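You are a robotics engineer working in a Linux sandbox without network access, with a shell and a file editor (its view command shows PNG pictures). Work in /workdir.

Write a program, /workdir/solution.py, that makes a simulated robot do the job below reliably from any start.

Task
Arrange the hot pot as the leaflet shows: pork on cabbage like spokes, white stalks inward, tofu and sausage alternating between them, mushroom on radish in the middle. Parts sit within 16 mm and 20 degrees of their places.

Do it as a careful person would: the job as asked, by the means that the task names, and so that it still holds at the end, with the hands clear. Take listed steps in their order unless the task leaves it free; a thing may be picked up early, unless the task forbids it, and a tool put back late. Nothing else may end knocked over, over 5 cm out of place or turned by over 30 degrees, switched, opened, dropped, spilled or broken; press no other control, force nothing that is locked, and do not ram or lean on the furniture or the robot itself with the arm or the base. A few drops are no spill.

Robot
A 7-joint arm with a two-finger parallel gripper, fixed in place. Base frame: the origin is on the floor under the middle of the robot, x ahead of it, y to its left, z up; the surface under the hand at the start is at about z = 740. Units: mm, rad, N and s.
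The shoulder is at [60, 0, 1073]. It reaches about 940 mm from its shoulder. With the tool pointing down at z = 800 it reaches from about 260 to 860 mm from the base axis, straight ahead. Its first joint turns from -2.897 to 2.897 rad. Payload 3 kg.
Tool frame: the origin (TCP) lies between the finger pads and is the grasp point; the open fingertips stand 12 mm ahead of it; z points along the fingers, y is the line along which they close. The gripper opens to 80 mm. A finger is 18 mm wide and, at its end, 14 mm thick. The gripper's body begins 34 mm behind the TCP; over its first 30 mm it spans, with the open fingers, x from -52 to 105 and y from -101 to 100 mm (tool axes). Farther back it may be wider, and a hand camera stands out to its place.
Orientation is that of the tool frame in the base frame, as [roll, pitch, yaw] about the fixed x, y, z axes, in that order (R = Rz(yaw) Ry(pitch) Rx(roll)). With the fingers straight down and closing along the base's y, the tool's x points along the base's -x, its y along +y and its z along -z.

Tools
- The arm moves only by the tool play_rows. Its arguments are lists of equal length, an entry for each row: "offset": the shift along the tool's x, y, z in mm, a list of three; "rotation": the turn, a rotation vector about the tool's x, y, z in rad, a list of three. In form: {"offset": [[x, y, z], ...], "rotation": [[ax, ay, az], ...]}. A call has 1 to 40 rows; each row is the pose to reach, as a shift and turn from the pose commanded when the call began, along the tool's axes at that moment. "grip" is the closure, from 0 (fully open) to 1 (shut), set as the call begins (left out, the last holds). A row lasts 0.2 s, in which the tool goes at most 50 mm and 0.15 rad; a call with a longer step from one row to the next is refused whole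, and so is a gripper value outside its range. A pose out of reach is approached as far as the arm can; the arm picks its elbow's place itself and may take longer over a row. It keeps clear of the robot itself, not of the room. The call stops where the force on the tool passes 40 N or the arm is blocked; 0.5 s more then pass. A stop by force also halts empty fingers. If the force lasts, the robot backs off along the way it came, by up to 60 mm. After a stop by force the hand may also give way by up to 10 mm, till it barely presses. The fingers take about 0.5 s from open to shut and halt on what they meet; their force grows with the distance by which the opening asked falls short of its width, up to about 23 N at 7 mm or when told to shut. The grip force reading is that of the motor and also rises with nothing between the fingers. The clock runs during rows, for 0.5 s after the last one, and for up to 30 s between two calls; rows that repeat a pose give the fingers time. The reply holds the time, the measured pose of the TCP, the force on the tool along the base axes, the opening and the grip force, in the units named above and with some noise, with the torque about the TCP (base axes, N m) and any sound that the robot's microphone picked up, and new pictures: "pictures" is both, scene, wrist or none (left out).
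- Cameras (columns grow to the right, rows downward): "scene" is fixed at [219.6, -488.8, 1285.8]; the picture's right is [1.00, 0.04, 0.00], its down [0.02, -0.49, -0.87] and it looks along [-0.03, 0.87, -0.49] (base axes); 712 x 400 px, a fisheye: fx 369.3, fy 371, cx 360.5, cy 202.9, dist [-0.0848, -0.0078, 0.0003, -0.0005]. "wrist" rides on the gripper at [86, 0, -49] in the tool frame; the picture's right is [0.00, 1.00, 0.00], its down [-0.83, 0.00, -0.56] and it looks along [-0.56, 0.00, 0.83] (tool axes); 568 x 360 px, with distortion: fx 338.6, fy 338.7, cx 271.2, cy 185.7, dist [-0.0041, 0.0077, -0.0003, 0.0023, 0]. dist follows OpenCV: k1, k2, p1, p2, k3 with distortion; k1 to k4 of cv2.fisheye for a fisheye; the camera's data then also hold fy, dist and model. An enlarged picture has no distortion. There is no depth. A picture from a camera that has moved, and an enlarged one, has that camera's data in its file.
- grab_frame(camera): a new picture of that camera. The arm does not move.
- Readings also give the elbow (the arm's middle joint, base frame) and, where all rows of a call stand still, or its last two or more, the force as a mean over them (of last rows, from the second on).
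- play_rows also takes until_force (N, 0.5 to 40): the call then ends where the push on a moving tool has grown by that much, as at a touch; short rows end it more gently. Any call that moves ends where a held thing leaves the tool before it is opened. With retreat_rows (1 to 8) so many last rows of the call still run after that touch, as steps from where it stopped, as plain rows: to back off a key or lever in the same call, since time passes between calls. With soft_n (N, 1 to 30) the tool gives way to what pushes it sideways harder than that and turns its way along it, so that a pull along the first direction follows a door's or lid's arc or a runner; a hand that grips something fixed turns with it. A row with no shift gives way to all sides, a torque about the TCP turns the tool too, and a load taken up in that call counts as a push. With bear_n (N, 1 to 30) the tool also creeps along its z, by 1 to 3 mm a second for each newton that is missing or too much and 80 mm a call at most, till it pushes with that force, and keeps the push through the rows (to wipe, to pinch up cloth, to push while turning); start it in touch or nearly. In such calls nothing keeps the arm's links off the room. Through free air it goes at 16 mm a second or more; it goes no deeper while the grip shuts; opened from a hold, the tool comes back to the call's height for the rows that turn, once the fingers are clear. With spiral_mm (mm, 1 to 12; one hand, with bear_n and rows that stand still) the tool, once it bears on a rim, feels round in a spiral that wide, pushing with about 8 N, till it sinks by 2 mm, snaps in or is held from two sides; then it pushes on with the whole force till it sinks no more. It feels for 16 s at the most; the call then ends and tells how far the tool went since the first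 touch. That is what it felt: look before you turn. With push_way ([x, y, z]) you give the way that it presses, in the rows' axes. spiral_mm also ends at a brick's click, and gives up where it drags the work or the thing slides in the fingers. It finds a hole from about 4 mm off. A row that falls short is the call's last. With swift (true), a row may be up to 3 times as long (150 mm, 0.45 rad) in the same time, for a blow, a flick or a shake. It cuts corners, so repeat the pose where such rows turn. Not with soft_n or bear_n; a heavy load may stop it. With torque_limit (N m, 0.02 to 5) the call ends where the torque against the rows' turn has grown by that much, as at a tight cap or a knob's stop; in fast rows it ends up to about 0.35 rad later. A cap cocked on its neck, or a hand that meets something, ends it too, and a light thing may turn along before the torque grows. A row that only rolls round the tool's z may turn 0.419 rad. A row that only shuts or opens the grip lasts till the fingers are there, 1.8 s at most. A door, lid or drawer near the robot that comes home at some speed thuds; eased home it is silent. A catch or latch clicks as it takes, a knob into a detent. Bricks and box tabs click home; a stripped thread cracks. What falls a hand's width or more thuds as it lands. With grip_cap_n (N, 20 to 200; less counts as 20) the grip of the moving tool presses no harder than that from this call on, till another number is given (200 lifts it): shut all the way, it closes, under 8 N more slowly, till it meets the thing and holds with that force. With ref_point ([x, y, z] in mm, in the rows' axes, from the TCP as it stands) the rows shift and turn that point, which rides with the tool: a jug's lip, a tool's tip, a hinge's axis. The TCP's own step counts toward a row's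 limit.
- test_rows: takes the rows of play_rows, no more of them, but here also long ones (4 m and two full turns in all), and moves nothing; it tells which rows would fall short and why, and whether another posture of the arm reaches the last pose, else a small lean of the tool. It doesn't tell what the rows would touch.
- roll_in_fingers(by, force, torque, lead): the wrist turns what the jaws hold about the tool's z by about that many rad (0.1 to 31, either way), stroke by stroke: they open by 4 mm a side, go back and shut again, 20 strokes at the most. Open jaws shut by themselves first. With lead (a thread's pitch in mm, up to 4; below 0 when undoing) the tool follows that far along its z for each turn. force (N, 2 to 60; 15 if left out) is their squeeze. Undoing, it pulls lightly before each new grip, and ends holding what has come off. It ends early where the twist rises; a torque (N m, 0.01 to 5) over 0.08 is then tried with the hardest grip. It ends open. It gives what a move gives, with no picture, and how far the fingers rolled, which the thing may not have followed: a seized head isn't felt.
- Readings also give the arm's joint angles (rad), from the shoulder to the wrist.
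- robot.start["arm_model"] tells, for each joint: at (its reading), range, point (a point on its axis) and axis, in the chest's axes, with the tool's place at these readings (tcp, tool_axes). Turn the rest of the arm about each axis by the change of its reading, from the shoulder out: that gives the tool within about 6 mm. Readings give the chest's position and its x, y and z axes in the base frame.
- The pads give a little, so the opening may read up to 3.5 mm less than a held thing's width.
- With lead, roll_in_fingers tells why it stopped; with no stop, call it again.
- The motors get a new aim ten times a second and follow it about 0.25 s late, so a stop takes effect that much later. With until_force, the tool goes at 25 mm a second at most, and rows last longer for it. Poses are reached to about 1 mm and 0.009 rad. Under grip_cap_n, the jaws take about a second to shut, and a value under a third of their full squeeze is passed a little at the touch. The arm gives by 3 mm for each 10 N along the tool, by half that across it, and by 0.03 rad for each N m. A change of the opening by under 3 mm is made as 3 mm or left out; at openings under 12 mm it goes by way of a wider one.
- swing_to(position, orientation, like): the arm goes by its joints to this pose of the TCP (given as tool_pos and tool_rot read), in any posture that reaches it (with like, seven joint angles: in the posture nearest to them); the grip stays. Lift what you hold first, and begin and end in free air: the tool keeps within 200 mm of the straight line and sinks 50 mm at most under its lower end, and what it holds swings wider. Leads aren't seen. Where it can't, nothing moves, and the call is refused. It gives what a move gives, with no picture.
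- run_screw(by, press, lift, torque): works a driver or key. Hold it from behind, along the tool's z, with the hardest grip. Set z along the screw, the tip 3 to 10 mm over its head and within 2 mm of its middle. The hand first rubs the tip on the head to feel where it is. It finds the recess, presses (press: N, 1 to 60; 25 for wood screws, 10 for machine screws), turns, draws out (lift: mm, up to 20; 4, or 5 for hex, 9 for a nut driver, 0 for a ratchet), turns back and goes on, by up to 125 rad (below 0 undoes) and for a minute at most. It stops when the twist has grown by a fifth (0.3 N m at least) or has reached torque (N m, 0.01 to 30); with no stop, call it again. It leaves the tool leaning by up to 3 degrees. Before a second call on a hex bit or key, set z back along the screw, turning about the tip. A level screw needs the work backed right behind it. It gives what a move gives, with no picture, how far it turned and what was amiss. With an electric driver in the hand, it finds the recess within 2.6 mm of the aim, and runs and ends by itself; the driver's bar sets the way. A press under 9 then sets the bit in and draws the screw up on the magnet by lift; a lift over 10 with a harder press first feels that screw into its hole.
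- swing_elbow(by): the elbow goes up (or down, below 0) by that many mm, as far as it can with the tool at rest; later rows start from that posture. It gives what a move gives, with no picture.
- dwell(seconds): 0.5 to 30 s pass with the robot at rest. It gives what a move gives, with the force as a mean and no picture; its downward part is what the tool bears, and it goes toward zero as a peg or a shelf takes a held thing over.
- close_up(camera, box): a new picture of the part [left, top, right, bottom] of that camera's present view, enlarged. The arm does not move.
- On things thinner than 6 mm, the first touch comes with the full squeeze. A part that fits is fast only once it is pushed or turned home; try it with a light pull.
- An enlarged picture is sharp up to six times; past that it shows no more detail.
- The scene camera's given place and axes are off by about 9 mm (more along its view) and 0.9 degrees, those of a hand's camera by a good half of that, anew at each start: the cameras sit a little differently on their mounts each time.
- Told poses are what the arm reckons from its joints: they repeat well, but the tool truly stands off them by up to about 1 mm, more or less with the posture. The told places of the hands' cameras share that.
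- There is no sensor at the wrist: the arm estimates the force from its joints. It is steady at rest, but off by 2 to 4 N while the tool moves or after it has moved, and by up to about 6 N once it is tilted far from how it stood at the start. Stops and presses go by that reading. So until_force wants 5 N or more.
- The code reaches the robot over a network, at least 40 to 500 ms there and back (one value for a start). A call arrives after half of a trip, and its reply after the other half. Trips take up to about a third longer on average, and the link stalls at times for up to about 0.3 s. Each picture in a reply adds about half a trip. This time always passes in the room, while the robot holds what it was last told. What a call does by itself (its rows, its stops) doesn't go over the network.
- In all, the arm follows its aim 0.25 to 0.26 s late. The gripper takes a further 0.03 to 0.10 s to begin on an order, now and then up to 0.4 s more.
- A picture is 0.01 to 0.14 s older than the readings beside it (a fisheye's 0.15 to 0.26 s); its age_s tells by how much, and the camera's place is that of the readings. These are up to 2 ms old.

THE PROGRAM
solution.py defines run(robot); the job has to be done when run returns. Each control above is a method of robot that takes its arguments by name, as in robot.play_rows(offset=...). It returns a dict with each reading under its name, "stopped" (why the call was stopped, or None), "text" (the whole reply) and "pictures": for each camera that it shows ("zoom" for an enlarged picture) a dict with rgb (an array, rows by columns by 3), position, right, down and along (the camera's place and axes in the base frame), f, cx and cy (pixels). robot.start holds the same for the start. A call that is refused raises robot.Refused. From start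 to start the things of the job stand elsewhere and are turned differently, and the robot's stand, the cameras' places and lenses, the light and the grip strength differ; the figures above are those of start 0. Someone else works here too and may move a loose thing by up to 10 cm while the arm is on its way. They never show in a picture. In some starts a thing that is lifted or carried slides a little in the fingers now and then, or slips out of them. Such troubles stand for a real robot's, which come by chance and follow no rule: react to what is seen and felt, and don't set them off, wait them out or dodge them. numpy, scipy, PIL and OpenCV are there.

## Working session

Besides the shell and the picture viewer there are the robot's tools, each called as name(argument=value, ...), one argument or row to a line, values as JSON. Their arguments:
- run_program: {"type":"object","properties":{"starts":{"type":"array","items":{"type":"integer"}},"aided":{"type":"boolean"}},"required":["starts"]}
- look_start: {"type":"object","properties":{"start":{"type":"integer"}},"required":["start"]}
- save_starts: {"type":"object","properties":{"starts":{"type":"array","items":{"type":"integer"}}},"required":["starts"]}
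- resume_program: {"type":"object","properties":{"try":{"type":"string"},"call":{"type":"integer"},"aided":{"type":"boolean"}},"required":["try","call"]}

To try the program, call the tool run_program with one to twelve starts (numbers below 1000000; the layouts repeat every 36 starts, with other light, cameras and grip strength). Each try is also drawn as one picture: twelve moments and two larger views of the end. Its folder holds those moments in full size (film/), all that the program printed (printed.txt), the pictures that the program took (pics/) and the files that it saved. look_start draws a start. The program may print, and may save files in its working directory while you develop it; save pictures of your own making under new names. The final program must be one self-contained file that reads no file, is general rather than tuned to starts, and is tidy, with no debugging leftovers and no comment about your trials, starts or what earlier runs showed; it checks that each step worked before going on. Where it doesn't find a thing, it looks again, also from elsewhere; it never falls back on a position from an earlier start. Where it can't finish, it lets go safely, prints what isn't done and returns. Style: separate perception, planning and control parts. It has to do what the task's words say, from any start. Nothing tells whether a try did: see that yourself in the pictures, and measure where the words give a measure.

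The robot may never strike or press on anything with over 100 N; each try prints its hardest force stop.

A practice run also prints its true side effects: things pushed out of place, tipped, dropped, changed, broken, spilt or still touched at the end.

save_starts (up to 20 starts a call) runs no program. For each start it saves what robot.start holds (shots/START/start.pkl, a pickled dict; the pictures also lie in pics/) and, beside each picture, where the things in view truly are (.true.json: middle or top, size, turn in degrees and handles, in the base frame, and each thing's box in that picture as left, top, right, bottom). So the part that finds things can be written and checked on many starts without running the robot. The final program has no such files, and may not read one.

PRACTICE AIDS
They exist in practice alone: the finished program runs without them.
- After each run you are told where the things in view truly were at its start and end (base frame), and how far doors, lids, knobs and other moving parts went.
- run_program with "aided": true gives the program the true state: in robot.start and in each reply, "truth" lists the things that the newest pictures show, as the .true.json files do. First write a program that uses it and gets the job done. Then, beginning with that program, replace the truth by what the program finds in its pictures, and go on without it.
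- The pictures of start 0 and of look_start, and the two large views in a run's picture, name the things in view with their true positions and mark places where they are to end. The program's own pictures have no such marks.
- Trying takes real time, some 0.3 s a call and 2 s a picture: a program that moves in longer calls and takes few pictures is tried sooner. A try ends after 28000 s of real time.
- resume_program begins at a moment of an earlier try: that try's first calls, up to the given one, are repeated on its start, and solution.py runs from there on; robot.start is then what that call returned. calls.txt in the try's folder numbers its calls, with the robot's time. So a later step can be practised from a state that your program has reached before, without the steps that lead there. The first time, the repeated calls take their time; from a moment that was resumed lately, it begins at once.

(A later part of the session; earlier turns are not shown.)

run_program(
  starts=[22,23,24,25,26,27,28,29,30,31],
  aided=false,
)

```text
start 22: the program ran to its end; ended at 1345 s after 771 calls; force stops 0; side effects: none; picture: runs/044_start22/film.png
truly, at the start (base frame, mm): shallow pot middle [512.0, 302.0, 765.0], turned -48.0 degrees; cabbage stack middle [69.0, 488.0, 760.0], turned -9.0 degrees; pork slice middle [582.0, -5.0, 758.0], turned -60.0 degrees; tofu cube middle [705.0, 142.0, 764.0], turned -42.0 degrees; cabbage stack middle [162.0, 437.0, 760.0], turned 39.0 degrees; pork slice middle [711.0, 30.0, 758.0], turned 37.0 degrees; tofu cube middle [770.0, -83.0, 759.0], turned 2.0 degrees; cabbage stack middle [188.0, 351.0, 760.0], turned 138.0 degrees; pork slice middle [669.0, -44.0, 758.0], turned 66.0 degrees;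 tofu cube middle [859.0, 3.0, 759.0], turned 101.0 degrees; cabbage stack middle [191.0, 566.0, 760.0], turned 45.0 degrees; pork slice middle [631.0, 84.0, 758.0], turned 120.0 degrees; blood sausage slice middle [777.0, 161.0, 762.0], turned -22.0 degrees; cabbage stack middle [242.0, 513.0, 760.0], turned 43.0 degrees; pork slice middle [924.0, 73.0, 753.0], turned -32.0 degrees; blood sausage slice middle [864.0, 130.0, 757.0], turned -3.0 degrees
truly, at the end (base frame, mm): shallow pot middle [512.0, 302.0, 765.0], turned -48.0 degrees; cabbage stack middle [538.0, 383.0, 754.0], turned 74.0 degrees; pork slice middle [539.0, 382.0, 768.0], turned 71.0 degrees; tofu cube middle [491.0, 400.0, 758.0], turned -78.0 degrees; cabbage stack middle [595.0, 319.0, 754.0], turned 14.0 degrees; pork slice middle [430.0, 283.0, 768.0], turned -169.0 degrees; tofu cube middle [617.0, 268.0, 758.0], turned 163.0 degrees; cabbage stack middle [453.0, 367.0, 754.0], turned 132.0 degrees; pork slice middle [488.0, 221.0, 768.0], turned -108.0 degrees; tofu cube middle [434.0, 229.0, 758.0], turned 133.0 degrees; cabbage stack middle [429.0, 284.0, 754.0], turned -167.0 degrees; pork slice middle [455.0, 364.0, 768.0], turned 133.0 degrees; blood sausage slice middle [586.0, 369.0, 756.0], turned 59.0 degrees; cabbage stack middle [487.0, 220.0, 754.0], turned -105.0 degrees; pork slice middle [569.0, 239.0, 768.0], turned -49.0 degrees; blood sausage slice middle [538.0, 198.0, 756.0], turned 87.0 degrees
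Trying again: a piece of sausage has moved.
Trying again: the tofu has slipped out.
The hot pot is arranged.

start 23: the program ran to its end; ended at 1187 s after 673 calls; force stops 0; side effects: none; picture: runs/044_start23/film.png
truly, at the start (base frame, mm): shallow pot middle [447.0, -100.0, 765.0], turned -91.0 degrees; cabbage stack middle [348.0, 345.0, 760.0], turned -96.0 degrees; pork slice middle [305.0, -351.0, 758.0], turned 91.0 degrees; tofu cube middle [499.0, -348.0, 764.0], turned -87.0 degrees; cabbage stack middle [343.0, 244.0, 760.0], turned -5.0 degrees; pork slice middle [335.0, -457.0, 758.0], turned -98.0 degrees; tofu cube middle [526.0, -556.0, 759.0], turned 51.0 degrees; cabbage stack middle [331.0, 148.0, 760.0], turned -154.0 degrees; pork slice middle [294.0, -555.0, 753.0], turned -36.0 degrees; tofu cube middle [499.0, -496.0, 764.0], turned -92.0 degrees; cabbage stack middle [454.0, 317.0, 760.0], turned 1.0 degrees; pork slice middle [375.0, -358.0, 758.0], turned -86.0 degrees; blood sausage slice middle [613.0, -348.0, 750.0], turned 133.0 degrees; cabbage stack middle [562.0, 366.0, 758.0], turned -84.0 degrees; pork slice middle [430.0, -422.0, 758.0], turned 2.0 degrees; blood sausage slice middle [655.0, -437.0, 750.0], turned 41.0 degrees
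truly, at the end (base frame, mm): shallow pot middle [447.0, -100.0, 765.0], turned -91.0 degrees; cabbage stack middle [521.0, -59.0, 754.0], turned 29.0 degrees; pork slice middle [520.0, -59.0, 768.0], turned 28.0 degrees; tofu cube middle [497.0, -15.0, 758.0], turned 149.0 degrees; cabbage stack middle [520.0, -144.0, 754.0], turned -29.0 degrees; pork slice middle [519.0, -144.0, 768.0], turned -32.0 degrees; tofu cube middle [495.0, -188.0, 758.0], turned 29.0 degrees; cabbage stack middle [445.0, -186.0, 754.0], turned -91.0 degrees; pork slice middle [372.0, -141.0, 768.0], turned -153.0 degrees; tofu cube middle [346.0, -100.0, 758.0], turned -90.0 degrees; cabbage stack middle [372.0, -57.0, 754.0], turned 151.0 degrees; pork slice middle [447.0, -16.0, 768.0], turned 86.0 degrees; blood sausage slice middle [398.0, -14.0, 756.0], turned 168.0 degrees; cabbage stack middle [446.0, -17.0, 754.0], turned 92.0 degrees; pork slice middle [374.0, -57.0, 768.0], turned 148.0 degrees; blood sausage slice middle [396.0, -186.0, 756.0], turned 4.0 degrees
The hot pot is arranged.

start 24: the program ran to its end; ended at 1023 s after 621 calls; force stops 0; side effects: none; picture: runs/044_start24/film.png
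truly, at the start (base frame, mm): shallow pot middle [479.0, 272.0, 765.0], turned -43.0 degrees; cabbage stack middle [31.0, 486.0, 756.0], turned -90.0 degrees; pork slice middle [624.0, 55.0, 758.0], turned 166.0 degrees; tofu cube middle [672.0, 99.0, 764.0], turned -42.0 degrees; cabbage stack middle [134.0, 449.0, 760.0], turned 37.0 degrees; pork slice middle [610.0, -69.0, 758.0], turned 46.0 degrees; tofu cube middle [724.0, 46.0, 764.0], turned -43.0 degrees; cabbage stack middle [195.0, 340.0, 760.0], turned -139.0 degrees; pork slice middle [662.0, -121.0, 758.0], turned 41.0 degrees; tofu cube middle [777.0, -6.0, 764.0], turned -47.0 degrees; cabbage stack middle [137.0, 594.0, 757.0], turned -55.0 degrees; pork slice middle [761.0, -62.0, 758.0], turned 145.0 degrees; blood sausage slice middle [782.0, 177.0, 750.0], turned -88.0 degrees; cabbage stack middle [239.0, 513.0, 760.0], turned 44.0 degrees; pork slice middle [676.0, -3.0, 758.0], turned 47.0 degrees; blood sausage slice middle [779.0, 88.0, 762.0], turned 75.0 degrees
truly, at the end (base frame, mm): shallow pot middle [479.0, 272.0, 765.0], turned -43.0 degrees; cabbage stack middle [498.0, 353.0, 754.0], turned 75.0 degrees; pork slice middle [416.0, 329.0, 768.0], turned 136.0 degrees; tofu cube middle [450.0, 366.0, 758.0], turned -73.0 degrees; cabbage stack middle [395.0, 247.0, 754.0], turned -163.0 degrees; pork slice middle [397.0, 247.0, 768.0], turned -164.0 degrees; tofu cube middle [410.0, 199.0, 758.0], turned -134.0 degrees; cabbage stack middle [458.0, 188.0, 754.0], turned -103.0 degrees; pork slice middle [458.0, 190.0, 768.0], turned -105.0 degrees; tofu cube middle [575.0, 247.0, 758.0], turned -14.0 degrees; cabbage stack middle [417.0, 330.0, 754.0], turned 138.0 degrees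; pork slice middle [558.0, 294.0, 768.0], turned 19.0 degrees; blood sausage slice middle [381.0, 294.0, 756.0], turned -28.0 degrees; cabbage stack middle [560.0, 296.0, 754.0], turned 18.0 degrees; pork slice middle [497.0, 353.0, 768.0], turned 75.0 degrees; blood sausage slice middle [546.0, 342.0, 756.0], turned 172.0 degrees
Trying again: a piece of sausage has moved.
The hot pot is arranged.

start 25: the program ran to its end; ended at 47 s after 28 calls; force stops 0; side effects: none; picture: runs/044_start25/film.png
truly, at the start (base frame, mm): shallow pot middle [495.0, 341.0, 765.0], turned 44.0 degrees; cabbage stack middle [293.0, 438.0, 756.0], turned 126.0 degrees; pork slice middle [549.0, 95.0, 758.0], turned -154.0 degrees; tofu cube middle [705.0, 213.0, 764.0], turned -42.0 degrees; cabbage stack middle [168.0, 484.0, 760.0], turned 140.0 degrees; pork slice middle [592.0, 40.0, 758.0], turned 65.0 degrees; tofu cube middle [886.0, 97.0, 759.0], turned 175.0 degrees; cabbage stack middle [230.0, 378.0, 756.0], turned 125.0 degrees; pork slice middle [676.0, -68.0, 753.0], turned 133.0 degrees; tofu cube middle [810.0, 108.0, 764.0], turned -47.0 degrees; cabbage stack middle [208.0, 649.0, 760.0], turned 47.0 degrees; pork slice middle [656.0, 164.0, 758.0], turned 46.0 degrees; blood sausage slice middle [753.0, 315.0, 756.0], turned 14.0 degrees; cabbage stack middle [260.0, 597.0, 760.0], turned 44.0 degrees; pork slice middle [727.0, 153.0, 758.0], turned 29.0 degrees; blood sausage slice middle [853.0, 279.0, 750.0], turned -132.0 degrees
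truly, at the end (base frame, mm): shallow pot middle [495.0, 341.0, 765.0], turned 44.0 degrees; cabbage stack middle [293.0, 438.0, 756.0], turned 126.0 degrees; pork slice middle [549.0, 95.0, 758.0], turned -154.0 degrees; tofu cube middle [705.0, 213.0, 764.0], turned -42.0 degrees; cabbage stack middle [168.0, 484.0, 760.0], turned 140.0 degrees; pork slice middle [592.0, 40.0, 758.0], turned 65.0 degrees; tofu cube middle [886.0, 97.0, 759.0], turned 175.0 degrees; cabbage stack middle [230.0, 378.0, 756.0], turned 125.0 degrees; pork slice middle [676.0, -68.0, 753.0], turned 133.0 degrees; tofu cube middle [810.0, 108.0, 764.0], turned -47.0 degrees; cabbage stack middle [208.0, 649.0, 760.0], turned 47.0 degrees; pork slice middle [656.0, 164.0, 758.0], turned 46.0 degrees; blood sausage slice middle [753.0, 315.0, 756.0], turned 14.0 degrees; cabbage stack middle [260.0, 597.0, 760.0], turned 44.0 degrees; pork slice middle [727.0, 153.0, 758.0], turned 29.0 degrees; blood sausage slice middle [853.0, 279.0, 750.0], turned -132.0 degrees
Trying again: the hand ended 134 mm short (None).
Trying again: the hand ended 40 mm short (None).
Trying again: the hand ended 37 mm short (None).
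Trying again: the hand ended 34 mm short (None).
Trying again: the hand ended 29 mm short (None).
Trying again: the hand ended 24 mm short (None).
Trying again: the hand ended 20 mm short (None).
Trying again: the hand ended 18 mm short (None).
Not done: nothing was arranged, because the pot was not found.

start 26: the program ran to its end; ended at 1435 s after 742 calls; force stops 0; side effects: none; picture: runs/044_start26/film.png
truly, at the start (base frame, mm): shallow pot middle [455.0, 254.0, 765.0], turned -45.0 degrees; cabbage stack middle [110.0, 382.0, 760.0], turned -96.0 degrees; pork slice middle [589.0, -25.0, 758.0], turned -136.0 degrees; tofu cube middle [687.0, 85.0, 764.0], turned -41.0 degrees; cabbage stack middle [208.0, 643.0, 760.0], turned 10.0 degrees; pork slice middle [625.0, -83.0, 758.0], turned 47.0 degrees; tofu cube middle [739.0, 34.0, 764.0], turned -42.0 degrees; cabbage stack middle [165.0, 298.0, 759.0], turned -148.0 degrees; pork slice middle [652.0, -154.0, 758.0], turned 71.0 degrees; tofu cube middle [792.0, -18.0, 764.0], turned -47.0 degrees; cabbage stack middle [136.0, 591.0, 758.0], turned -37.0 degrees; pork slice middle [638.0, 36.0, 758.0], turned 46.0 degrees; blood sausage slice middle [753.0, 93.0, 762.0], turned 97.0 degrees; cabbage stack middle [186.0, 511.0, 760.0], turned 28.0 degrees; pork slice middle [691.0, -16.0, 758.0], turned 47.0 degrees; blood sausage slice middle [805.0, 160.0, 750.0], turned 111.0 degrees
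truly, at the end (base frame, mm): shallow pot middle [455.0, 254.0, 765.0], turned -45.0 degrees; cabbage stack middle [515.0, 192.0, 754.0], turned -43.0 degrees; pork slice middle [432.0, 173.0, 768.0], turned -107.0 degrees; tofu cube middle [428.0, 349.0, 758.0], turned -75.0 degrees; cabbage stack middle [372.0, 231.0, 754.0], turned -163.0 degrees; pork slice middle [477.0, 336.0, 768.0], turned 74.0 degrees; tofu cube middle [384.0, 184.0, 758.0], turned -135.0 degrees; cabbage stack middle [432.0, 168.0, 754.0], turned -106.0 degrees; pork slice middle [536.0, 277.0, 768.0], turned 14.0 degrees; tofu cube middle [552.0, 229.0, 758.0], turned -15.0 degrees; cabbage stack middle [477.0, 337.0, 754.0], turned 75.0 degrees; pork slice middle [516.0, 193.0, 768.0], turned -47.0 degrees; blood sausage slice middle [480.0, 158.0, 756.0], turned 159.0 degrees; cabbage stack middle [538.0, 276.0, 754.0], turned 15.0 degrees; pork slice middle [395.0, 314.0, 768.0], turned 133.0 degrees; blood sausage slice middle [526.0, 324.0, 756.0], turned 178.0 degrees
Trying again: the cabbage has slipped out.
Trying again: the cabbage has slipped out.
Trying again: the hand ended 13 mm short (stopped in row 6: the force on the tool changed by as much as was asked; the commanded pose now lies on the row's line, as far along as the tool got).
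The hot pot is arranged.

start 27: the program ran to its end; ended at 1149 s after 650 calls; force stops 0; side effects: none; picture: runs/044_start27/film.png
truly, at the start (base frame, mm): shallow pot middle [519.0, 173.0, 765.0], turned -47.0 degrees; cabbage stack middle [142.0, 401.0, 760.0], turned -161.0 degrees; pork slice middle [595.0, -107.0, 758.0], turned -110.0 degrees; tofu cube middle [639.0, -57.0, 764.0], turned -61.0 degrees; cabbage stack middle [172.0, 324.0, 760.0], turned -130.0 degrees; pork slice middle [727.0, -267.0, 753.0], turned 116.0 degrees; tofu cube middle [793.0, -16.0, 764.0], turned -43.0 degrees; cabbage stack middle [266.0, 284.0, 760.0], turned 42.0 degrees; pork slice middle [735.0, -150.0, 758.0], turned 47.0 degrees; tofu cube middle [825.0, -105.0, 764.0], turned 2.0 degrees; cabbage stack middle [289.0, 602.0, 755.0], turned -124.0 degrees; pork slice middle [692.0, -13.0, 758.0], turned 46.0 degrees; blood sausage slice middle [888.0, -30.0, 762.0], turned -3.0 degrees; cabbage stack middle [302.0, 419.0, 760.0], turned -134.0 degrees; pork slice middle [698.0, -111.0, 758.0], turned -143.0 degrees; blood sausage slice middle [861.0, 23.0, 762.0], turned 163.0 degrees
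truly, at the end (base frame, mm): shallow pot middle [519.0, 173.0, 765.0], turned -47.0 degrees; cabbage stack middle [543.0, 255.0, 754.0], turned 73.0 degrees; pork slice middle [543.0, 254.0, 768.0], turned 72.0 degrees; tofu cube middle [496.0, 270.0, 758.0], turned -77.0 degrees; cabbage stack middle [435.0, 153.0, 754.0], turned -166.0 degrees; pork slice middle [496.0, 91.0, 768.0], turned -107.0 degrees; tofu cube middle [446.0, 104.0, 758.0], turned -47.0 degrees; cabbage stack middle [493.0, 89.0, 754.0], turned -106.0 degrees; pork slice middle [601.0, 192.0, 768.0], turned 13.0 degrees; tofu cube middle [615.0, 144.0, 758.0], turned -17.0 degrees; cabbage stack middle [461.0, 235.0, 754.0], turned 133.0 degrees; pork slice middle [457.0, 231.0, 768.0], turned 131.0 degrees; blood sausage slice middle [543.0, 75.0, 756.0], turned -146.0 degrees; cabbage stack middle [600.0, 192.0, 754.0], turned 13.0 degrees; pork slice middle [437.0, 153.0, 768.0], turned -169.0 degrees; blood sausage slice middle [424.0, 202.0, 756.0], turned -58.0 degrees
Trying again: a piece of sausage has moved.
The hot pot is arranged.

start 28: the program ran to its end; ended at 1161 s after 661 calls; force stops 0; side effects: none; picture: runs/044_start28/film.png
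truly, at the start (base frame, mm): shallow pot middle [472.0, -197.0, 765.0], turned -92.0 degrees; pork slice middle [277.0, -435.0, 754.0], turned -139.0 degrees; tofu cube middle [452.0, -460.0, 764.0], turned 153.0 degrees; cabbage stack middle [346.0, 88.0, 760.0], turned 143.0 degrees; pork slice middle [553.0, -650.0, 754.0], turned -171.0 degrees; tofu cube middle [499.0, -522.0, 764.0], turned -88.0 degrees; cabbage stack middle [453.0, 60.0, 760.0], turned 162.0 degrees; pork slice middle [326.0, -629.0, 758.0], turned -99.0 degrees; tofu cube middle [401.0, -656.0, 758.0], turned -15.0 degrees; cabbage stack middle [577.0, 264.0, 758.0], turned -87.0 degrees; pork slice middle [374.0, -433.0, 758.0], turned 137.0 degrees; blood sausage slice middle [659.0, -439.0, 750.0], turned -52.0 degrees; cabbage stack middle [484.0, 134.0, 760.0], turned 2.0 degrees; pork slice middle [430.0, -522.0, 758.0], turned 2.0 degrees; blood sausage slice middle [629.0, -510.0, 750.0], turned 165.0 degrees; cabbage stack middle [452.0, 222.0, 760.0], turned 96.0 degrees
truly, at the end (base frame, mm): shallow pot middle [472.0, -197.0, 765.0], turned -92.0 degrees; cabbage stack middle [399.0, -150.0, 754.0], turned 147.0 degrees; pork slice middle [400.0, -153.0, 768.0], turned 152.0 degrees; tofu cube middle [524.0, -112.0, 758.0], turned 149.0 degrees; cabbage stack middle [547.0, -156.0, 754.0], turned 29.0 degrees; pork slice middle [471.0, -280.0, 768.0], turned -92.0 degrees; tofu cube middle [372.0, -193.0, 758.0], turned 178.0 degrees; cabbage stack middle [470.0, -286.0, 754.0], turned -92.0 degrees; pork slice middle [398.0, -237.0, 768.0], turned -153.0 degrees; tofu cube middle [525.0, -289.0, 758.0], turned -153.0 degrees; cabbage stack middle [475.0, -111.0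, 754.0], turned 89.0 degrees; pork slice middle [474.0, -113.0, 768.0], turned 87.0 degrees; blood sausage slice middle [425.0, -109.0, 756.0], turned 57.0 degrees; cabbage stack middle [394.0, -239.0, 754.0], turned -152.0 degrees; pork slice middle [547.0, -157.0, 768.0], turned 27.0 degrees; blood sausage slice middle [571.0, -200.0, 756.0], turned -103.0 degrees
Trying again: the cabbage has slipped out.
Trying again: the sausage has slipped out.
The hot pot is arranged.

start 29: the program ran to its end; ended at 1048 s after 604 calls; force stops 0; side effects: none; picture: runs/044_start29/film.png
truly, at the start (base frame, mm): shallow pot middle [471.0, 339.0, 765.0], turned -46.0 degrees; cabbage stack middle [18.0, 529.0, 756.0], turned 81.0 degrees; pork slice middle [518.0, 32.0, 756.0], turned 175.0 degrees; tofu cube middle [652.0, 205.0, 764.0], turned 5.0 degrees; cabbage stack middle [125.0, 460.0, 760.0], turned -34.0 degrees; pork slice middle [602.0, 17.0, 758.0], turned 45.0 degrees; tofu cube middle [720.0, 130.0, 764.0], turned -44.0 degrees; cabbage stack middle [199.0, 421.0, 760.0], turned 47.0 degrees; pork slice middle [631.0, -67.0, 758.0], turned -97.0 degrees; tofu cube middle [763.0, -14.0, 759.0], turned -6.0 degrees; cabbage stack middle [97.0, 611.0, 758.0], turned 153.0 degrees; pork slice middle [592.0, 128.0, 758.0], turned -113.0 degrees; blood sausage slice middle [762.0, 282.0, 750.0], turned 127.0 degrees; cabbage stack middle [185.0, 550.0, 760.0], turned 159.0 degrees; pork slice middle [670.0, 82.0, 758.0], turned 46.0 degrees; blood sausage slice middle [861.0, 185.0, 750.0], turned -83.0 degrees
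truly, at the end (base frame, mm): shallow pot middle [471.0, 339.0, 765.0], turned -46.0 degrees; cabbage stack middle [412.0, 402.0, 754.0], turned 135.0 degrees; pork slice middle [451.0, 259.0, 768.0], turned -108.0 degrees; tofu cube middle [448.0, 437.0, 758.0], turned -167.0 degrees; cabbage stack middle [387.0, 319.0, 754.0], turned -166.0 degrees; pork slice middle [389.0, 322.0, 768.0], turned -167.0 degrees; tofu cube middle [399.0, 270.0, 758.0], turned 43.0 degrees; cabbage stack middle [448.0, 259.0, 754.0], turned -106.0 degrees; pork slice middle [530.0, 280.0, 768.0], turned -47.0 degrees; tofu cube middle [567.0, 311.0, 758.0], turned -16.0 degrees; cabbage stack middle [495.0, 423.0, 754.0], turned 73.0 degrees; pork slice middle [412.0, 401.0, 768.0], turned 132.0 degrees; blood sausage slice middle [377.0, 369.0, 756.0], turned -167.0 degrees; cabbage stack middle [555.0, 360.0, 754.0], turned 14.0 degrees; pork slice middle [495.0, 421.0, 768.0], turned 72.0 degrees; blood sausage slice middle [544.0, 410.0, 756.0], turned 3.0 degrees
The hot pot is arranged.

start 30: the program ran to its end; ended at 1608 s after 704 calls; force stops 0; side effects: none; picture: runs/044_start30/film.png
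truly, at the start (base frame, mm): shallow pot middle [501.0, 371.0, 765.0], turned -42.0 degrees; cabbage stack middle [130.0, 571.0, 760.0], turned 43.0 degrees; pork slice middle [581.0, 109.0, 758.0], turned 147.0 degrees; tofu cube middle [705.0, 213.0, 764.0], turned -42.0 degrees; cabbage stack middle [182.0, 519.0, 760.0], turned 41.0 degrees; pork slice middle [628.0, -20.0, 753.0], turned -50.0 degrees; tofu cube middle [786.0, 142.0, 764.0], turned 99.0 degrees; cabbage stack middle [226.0, 456.0, 760.0], turned -103.0 degrees; pork slice middle [713.0, -40.0, 758.0], turned 35.0 degrees; tofu cube middle [888.0, 103.0, 759.0], turned -58.0 degrees; cabbage stack middle [240.0, 614.0, 760.0], turned -14.0 degrees; pork slice middle [644.0, 158.0, 758.0], turned 78.0 degrees; blood sausage slice middle [820.0, 313.0, 750.0], turned 40.0 degrees; cabbage stack middle [97.0, 623.0, 755.0], turned 48.0 degrees; pork slice middle [709.0, 112.0, 758.0], turned 47.0 degrees; blood sausage slice middle [916.0, 223.0, 750.0], turned -169.0 degrees
truly, at the end (base frame, mm): shallow pot middle [501.0, 371.0, 765.0], turned -42.0 degrees; cabbage stack middle [419.0, 346.0, 754.0], turned -160.0 degrees; pork slice middle [517.0, 455.0, 768.0], turned 75.0 degrees; tofu cube middle [469.0, 468.0, 758.0], turned 18.0 degrees; cabbage stack middle [481.0, 288.0, 754.0], turned -100.0 degrees; pork slice middle [562.0, 315.0, 768.0], turned -43.0 degrees; tofu cube middle [433.0, 298.0, 758.0], turned -133.0 degrees; cabbage stack middle [564.0, 314.0, 754.0], turned -43.0 degrees; pork slice middle [482.0, 290.0, 768.0], turned -102.0 degrees; tofu cube middle [603.0, 351.0, 758.0], turned -11.0 degrees; cabbage stack middle [583.0, 398.0, 754.0], turned 18.0 degrees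; pork slice middle [437.0, 428.0, 768.0], turned 137.0 degrees; blood sausage slice middle [901.0, 335.0, 750.0], turned 40.0 degrees; cabbage stack middle [437.0, 428.0, 754.0], turned 138.0 degrees; pork slice middle [420.0, 346.0, 768.0], turned -163.0 degrees; blood sausage slice middle [570.0, 456.0, 756.0], turned -159.0 degrees
Trying again: the fingers closed on no sausage.
Not done: sausage at 330 degrees.

start 31: the program ran to its end; ended at 1435 s after 731 calls; force stops 0; side effects: none; picture: runs/044_start31/film.png
truly, at the start (base frame, mm): shallow pot middle [543.0, 198.0, 765.0], turned -47.0 degrees; cabbage stack middle [131.0, 447.0, 757.0], turned 58.0 degrees; pork slice middle [625.0, -79.0, 758.0], turned 43.0 degrees; tofu cube middle [740.0, 36.0, 764.0], turned -42.0 degrees; cabbage stack middle [190.0, 337.0, 760.0], turned 45.0 degrees; pork slice middle [648.0, -171.0, 757.0], turned -71.0 degrees; tofu cube middle [907.0, -64.0, 764.0], turned -112.0 degrees; cabbage stack middle [263.0, 294.0, 760.0], turned 41.0 degrees; pork slice middle [839.0, -111.0, 758.0], turned 47.0 degrees; tofu cube middle [953.0, -26.0, 758.0], turned 44.0 degrees; cabbage stack middle [240.0, 477.0, 760.0], turned 45.0 degrees; pork slice middle [692.0, -13.0, 758.0], turned 46.0 degrees; blood sausage slice middle [855.0, 124.0, 750.0], turned -170.0 degrees; cabbage stack middle [291.0, 423.0, 760.0], turned 43.0 degrees; pork slice middle [742.0, -110.0, 758.0], turned -30.0 degrees; blood sausage slice middle [879.0, 12.0, 762.0], turned 155.0 degrees
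truly, at the end (base frame, mm): shallow pot middle [543.0, 198.0, 765.0], turned -47.0 degrees; cabbage stack middle [568.0, 279.0, 754.0], turned 74.0 degrees; pork slice middle [568.0, 277.0, 768.0], turned 72.0 degrees; tofu cube middle [521.0, 293.0, 758.0], turned -77.0 degrees; cabbage stack middle [485.0, 259.0, 754.0], turned 134.0 degrees; pork slice middle [600.0, 135.0, 768.0], turned -49.0 degrees; tofu cube middle [463.0, 120.0, 758.0], turned -48.0 degrees; cabbage stack middle [519.0, 114.0, 754.0], turned -107.0 degrees; pork slice middle [625.0, 216.0, 768.0], turned 13.0 degrees; tofu cube middle [649.0, 167.0, 758.0], turned 166.0 degrees; cabbage stack middle [459.0, 176.0, 754.0], turned -167.0 degrees; pork slice middle [485.0, 256.0, 768.0], turned 132.0 degrees; blood sausage slice middle [448.0, 223.0, 756.0], turned -47.0 degrees; cabbage stack middle [626.0, 216.0, 754.0], turned 13.0 degrees; pork slice middle [461.0, 176.0, 768.0], turned -165.0 degrees; blood sausage slice middle [566.0, 100.0, 756.0], turned 29.0 degrees
Trying again: the cabbage has slipped out.
The hot pot is arranged.
```

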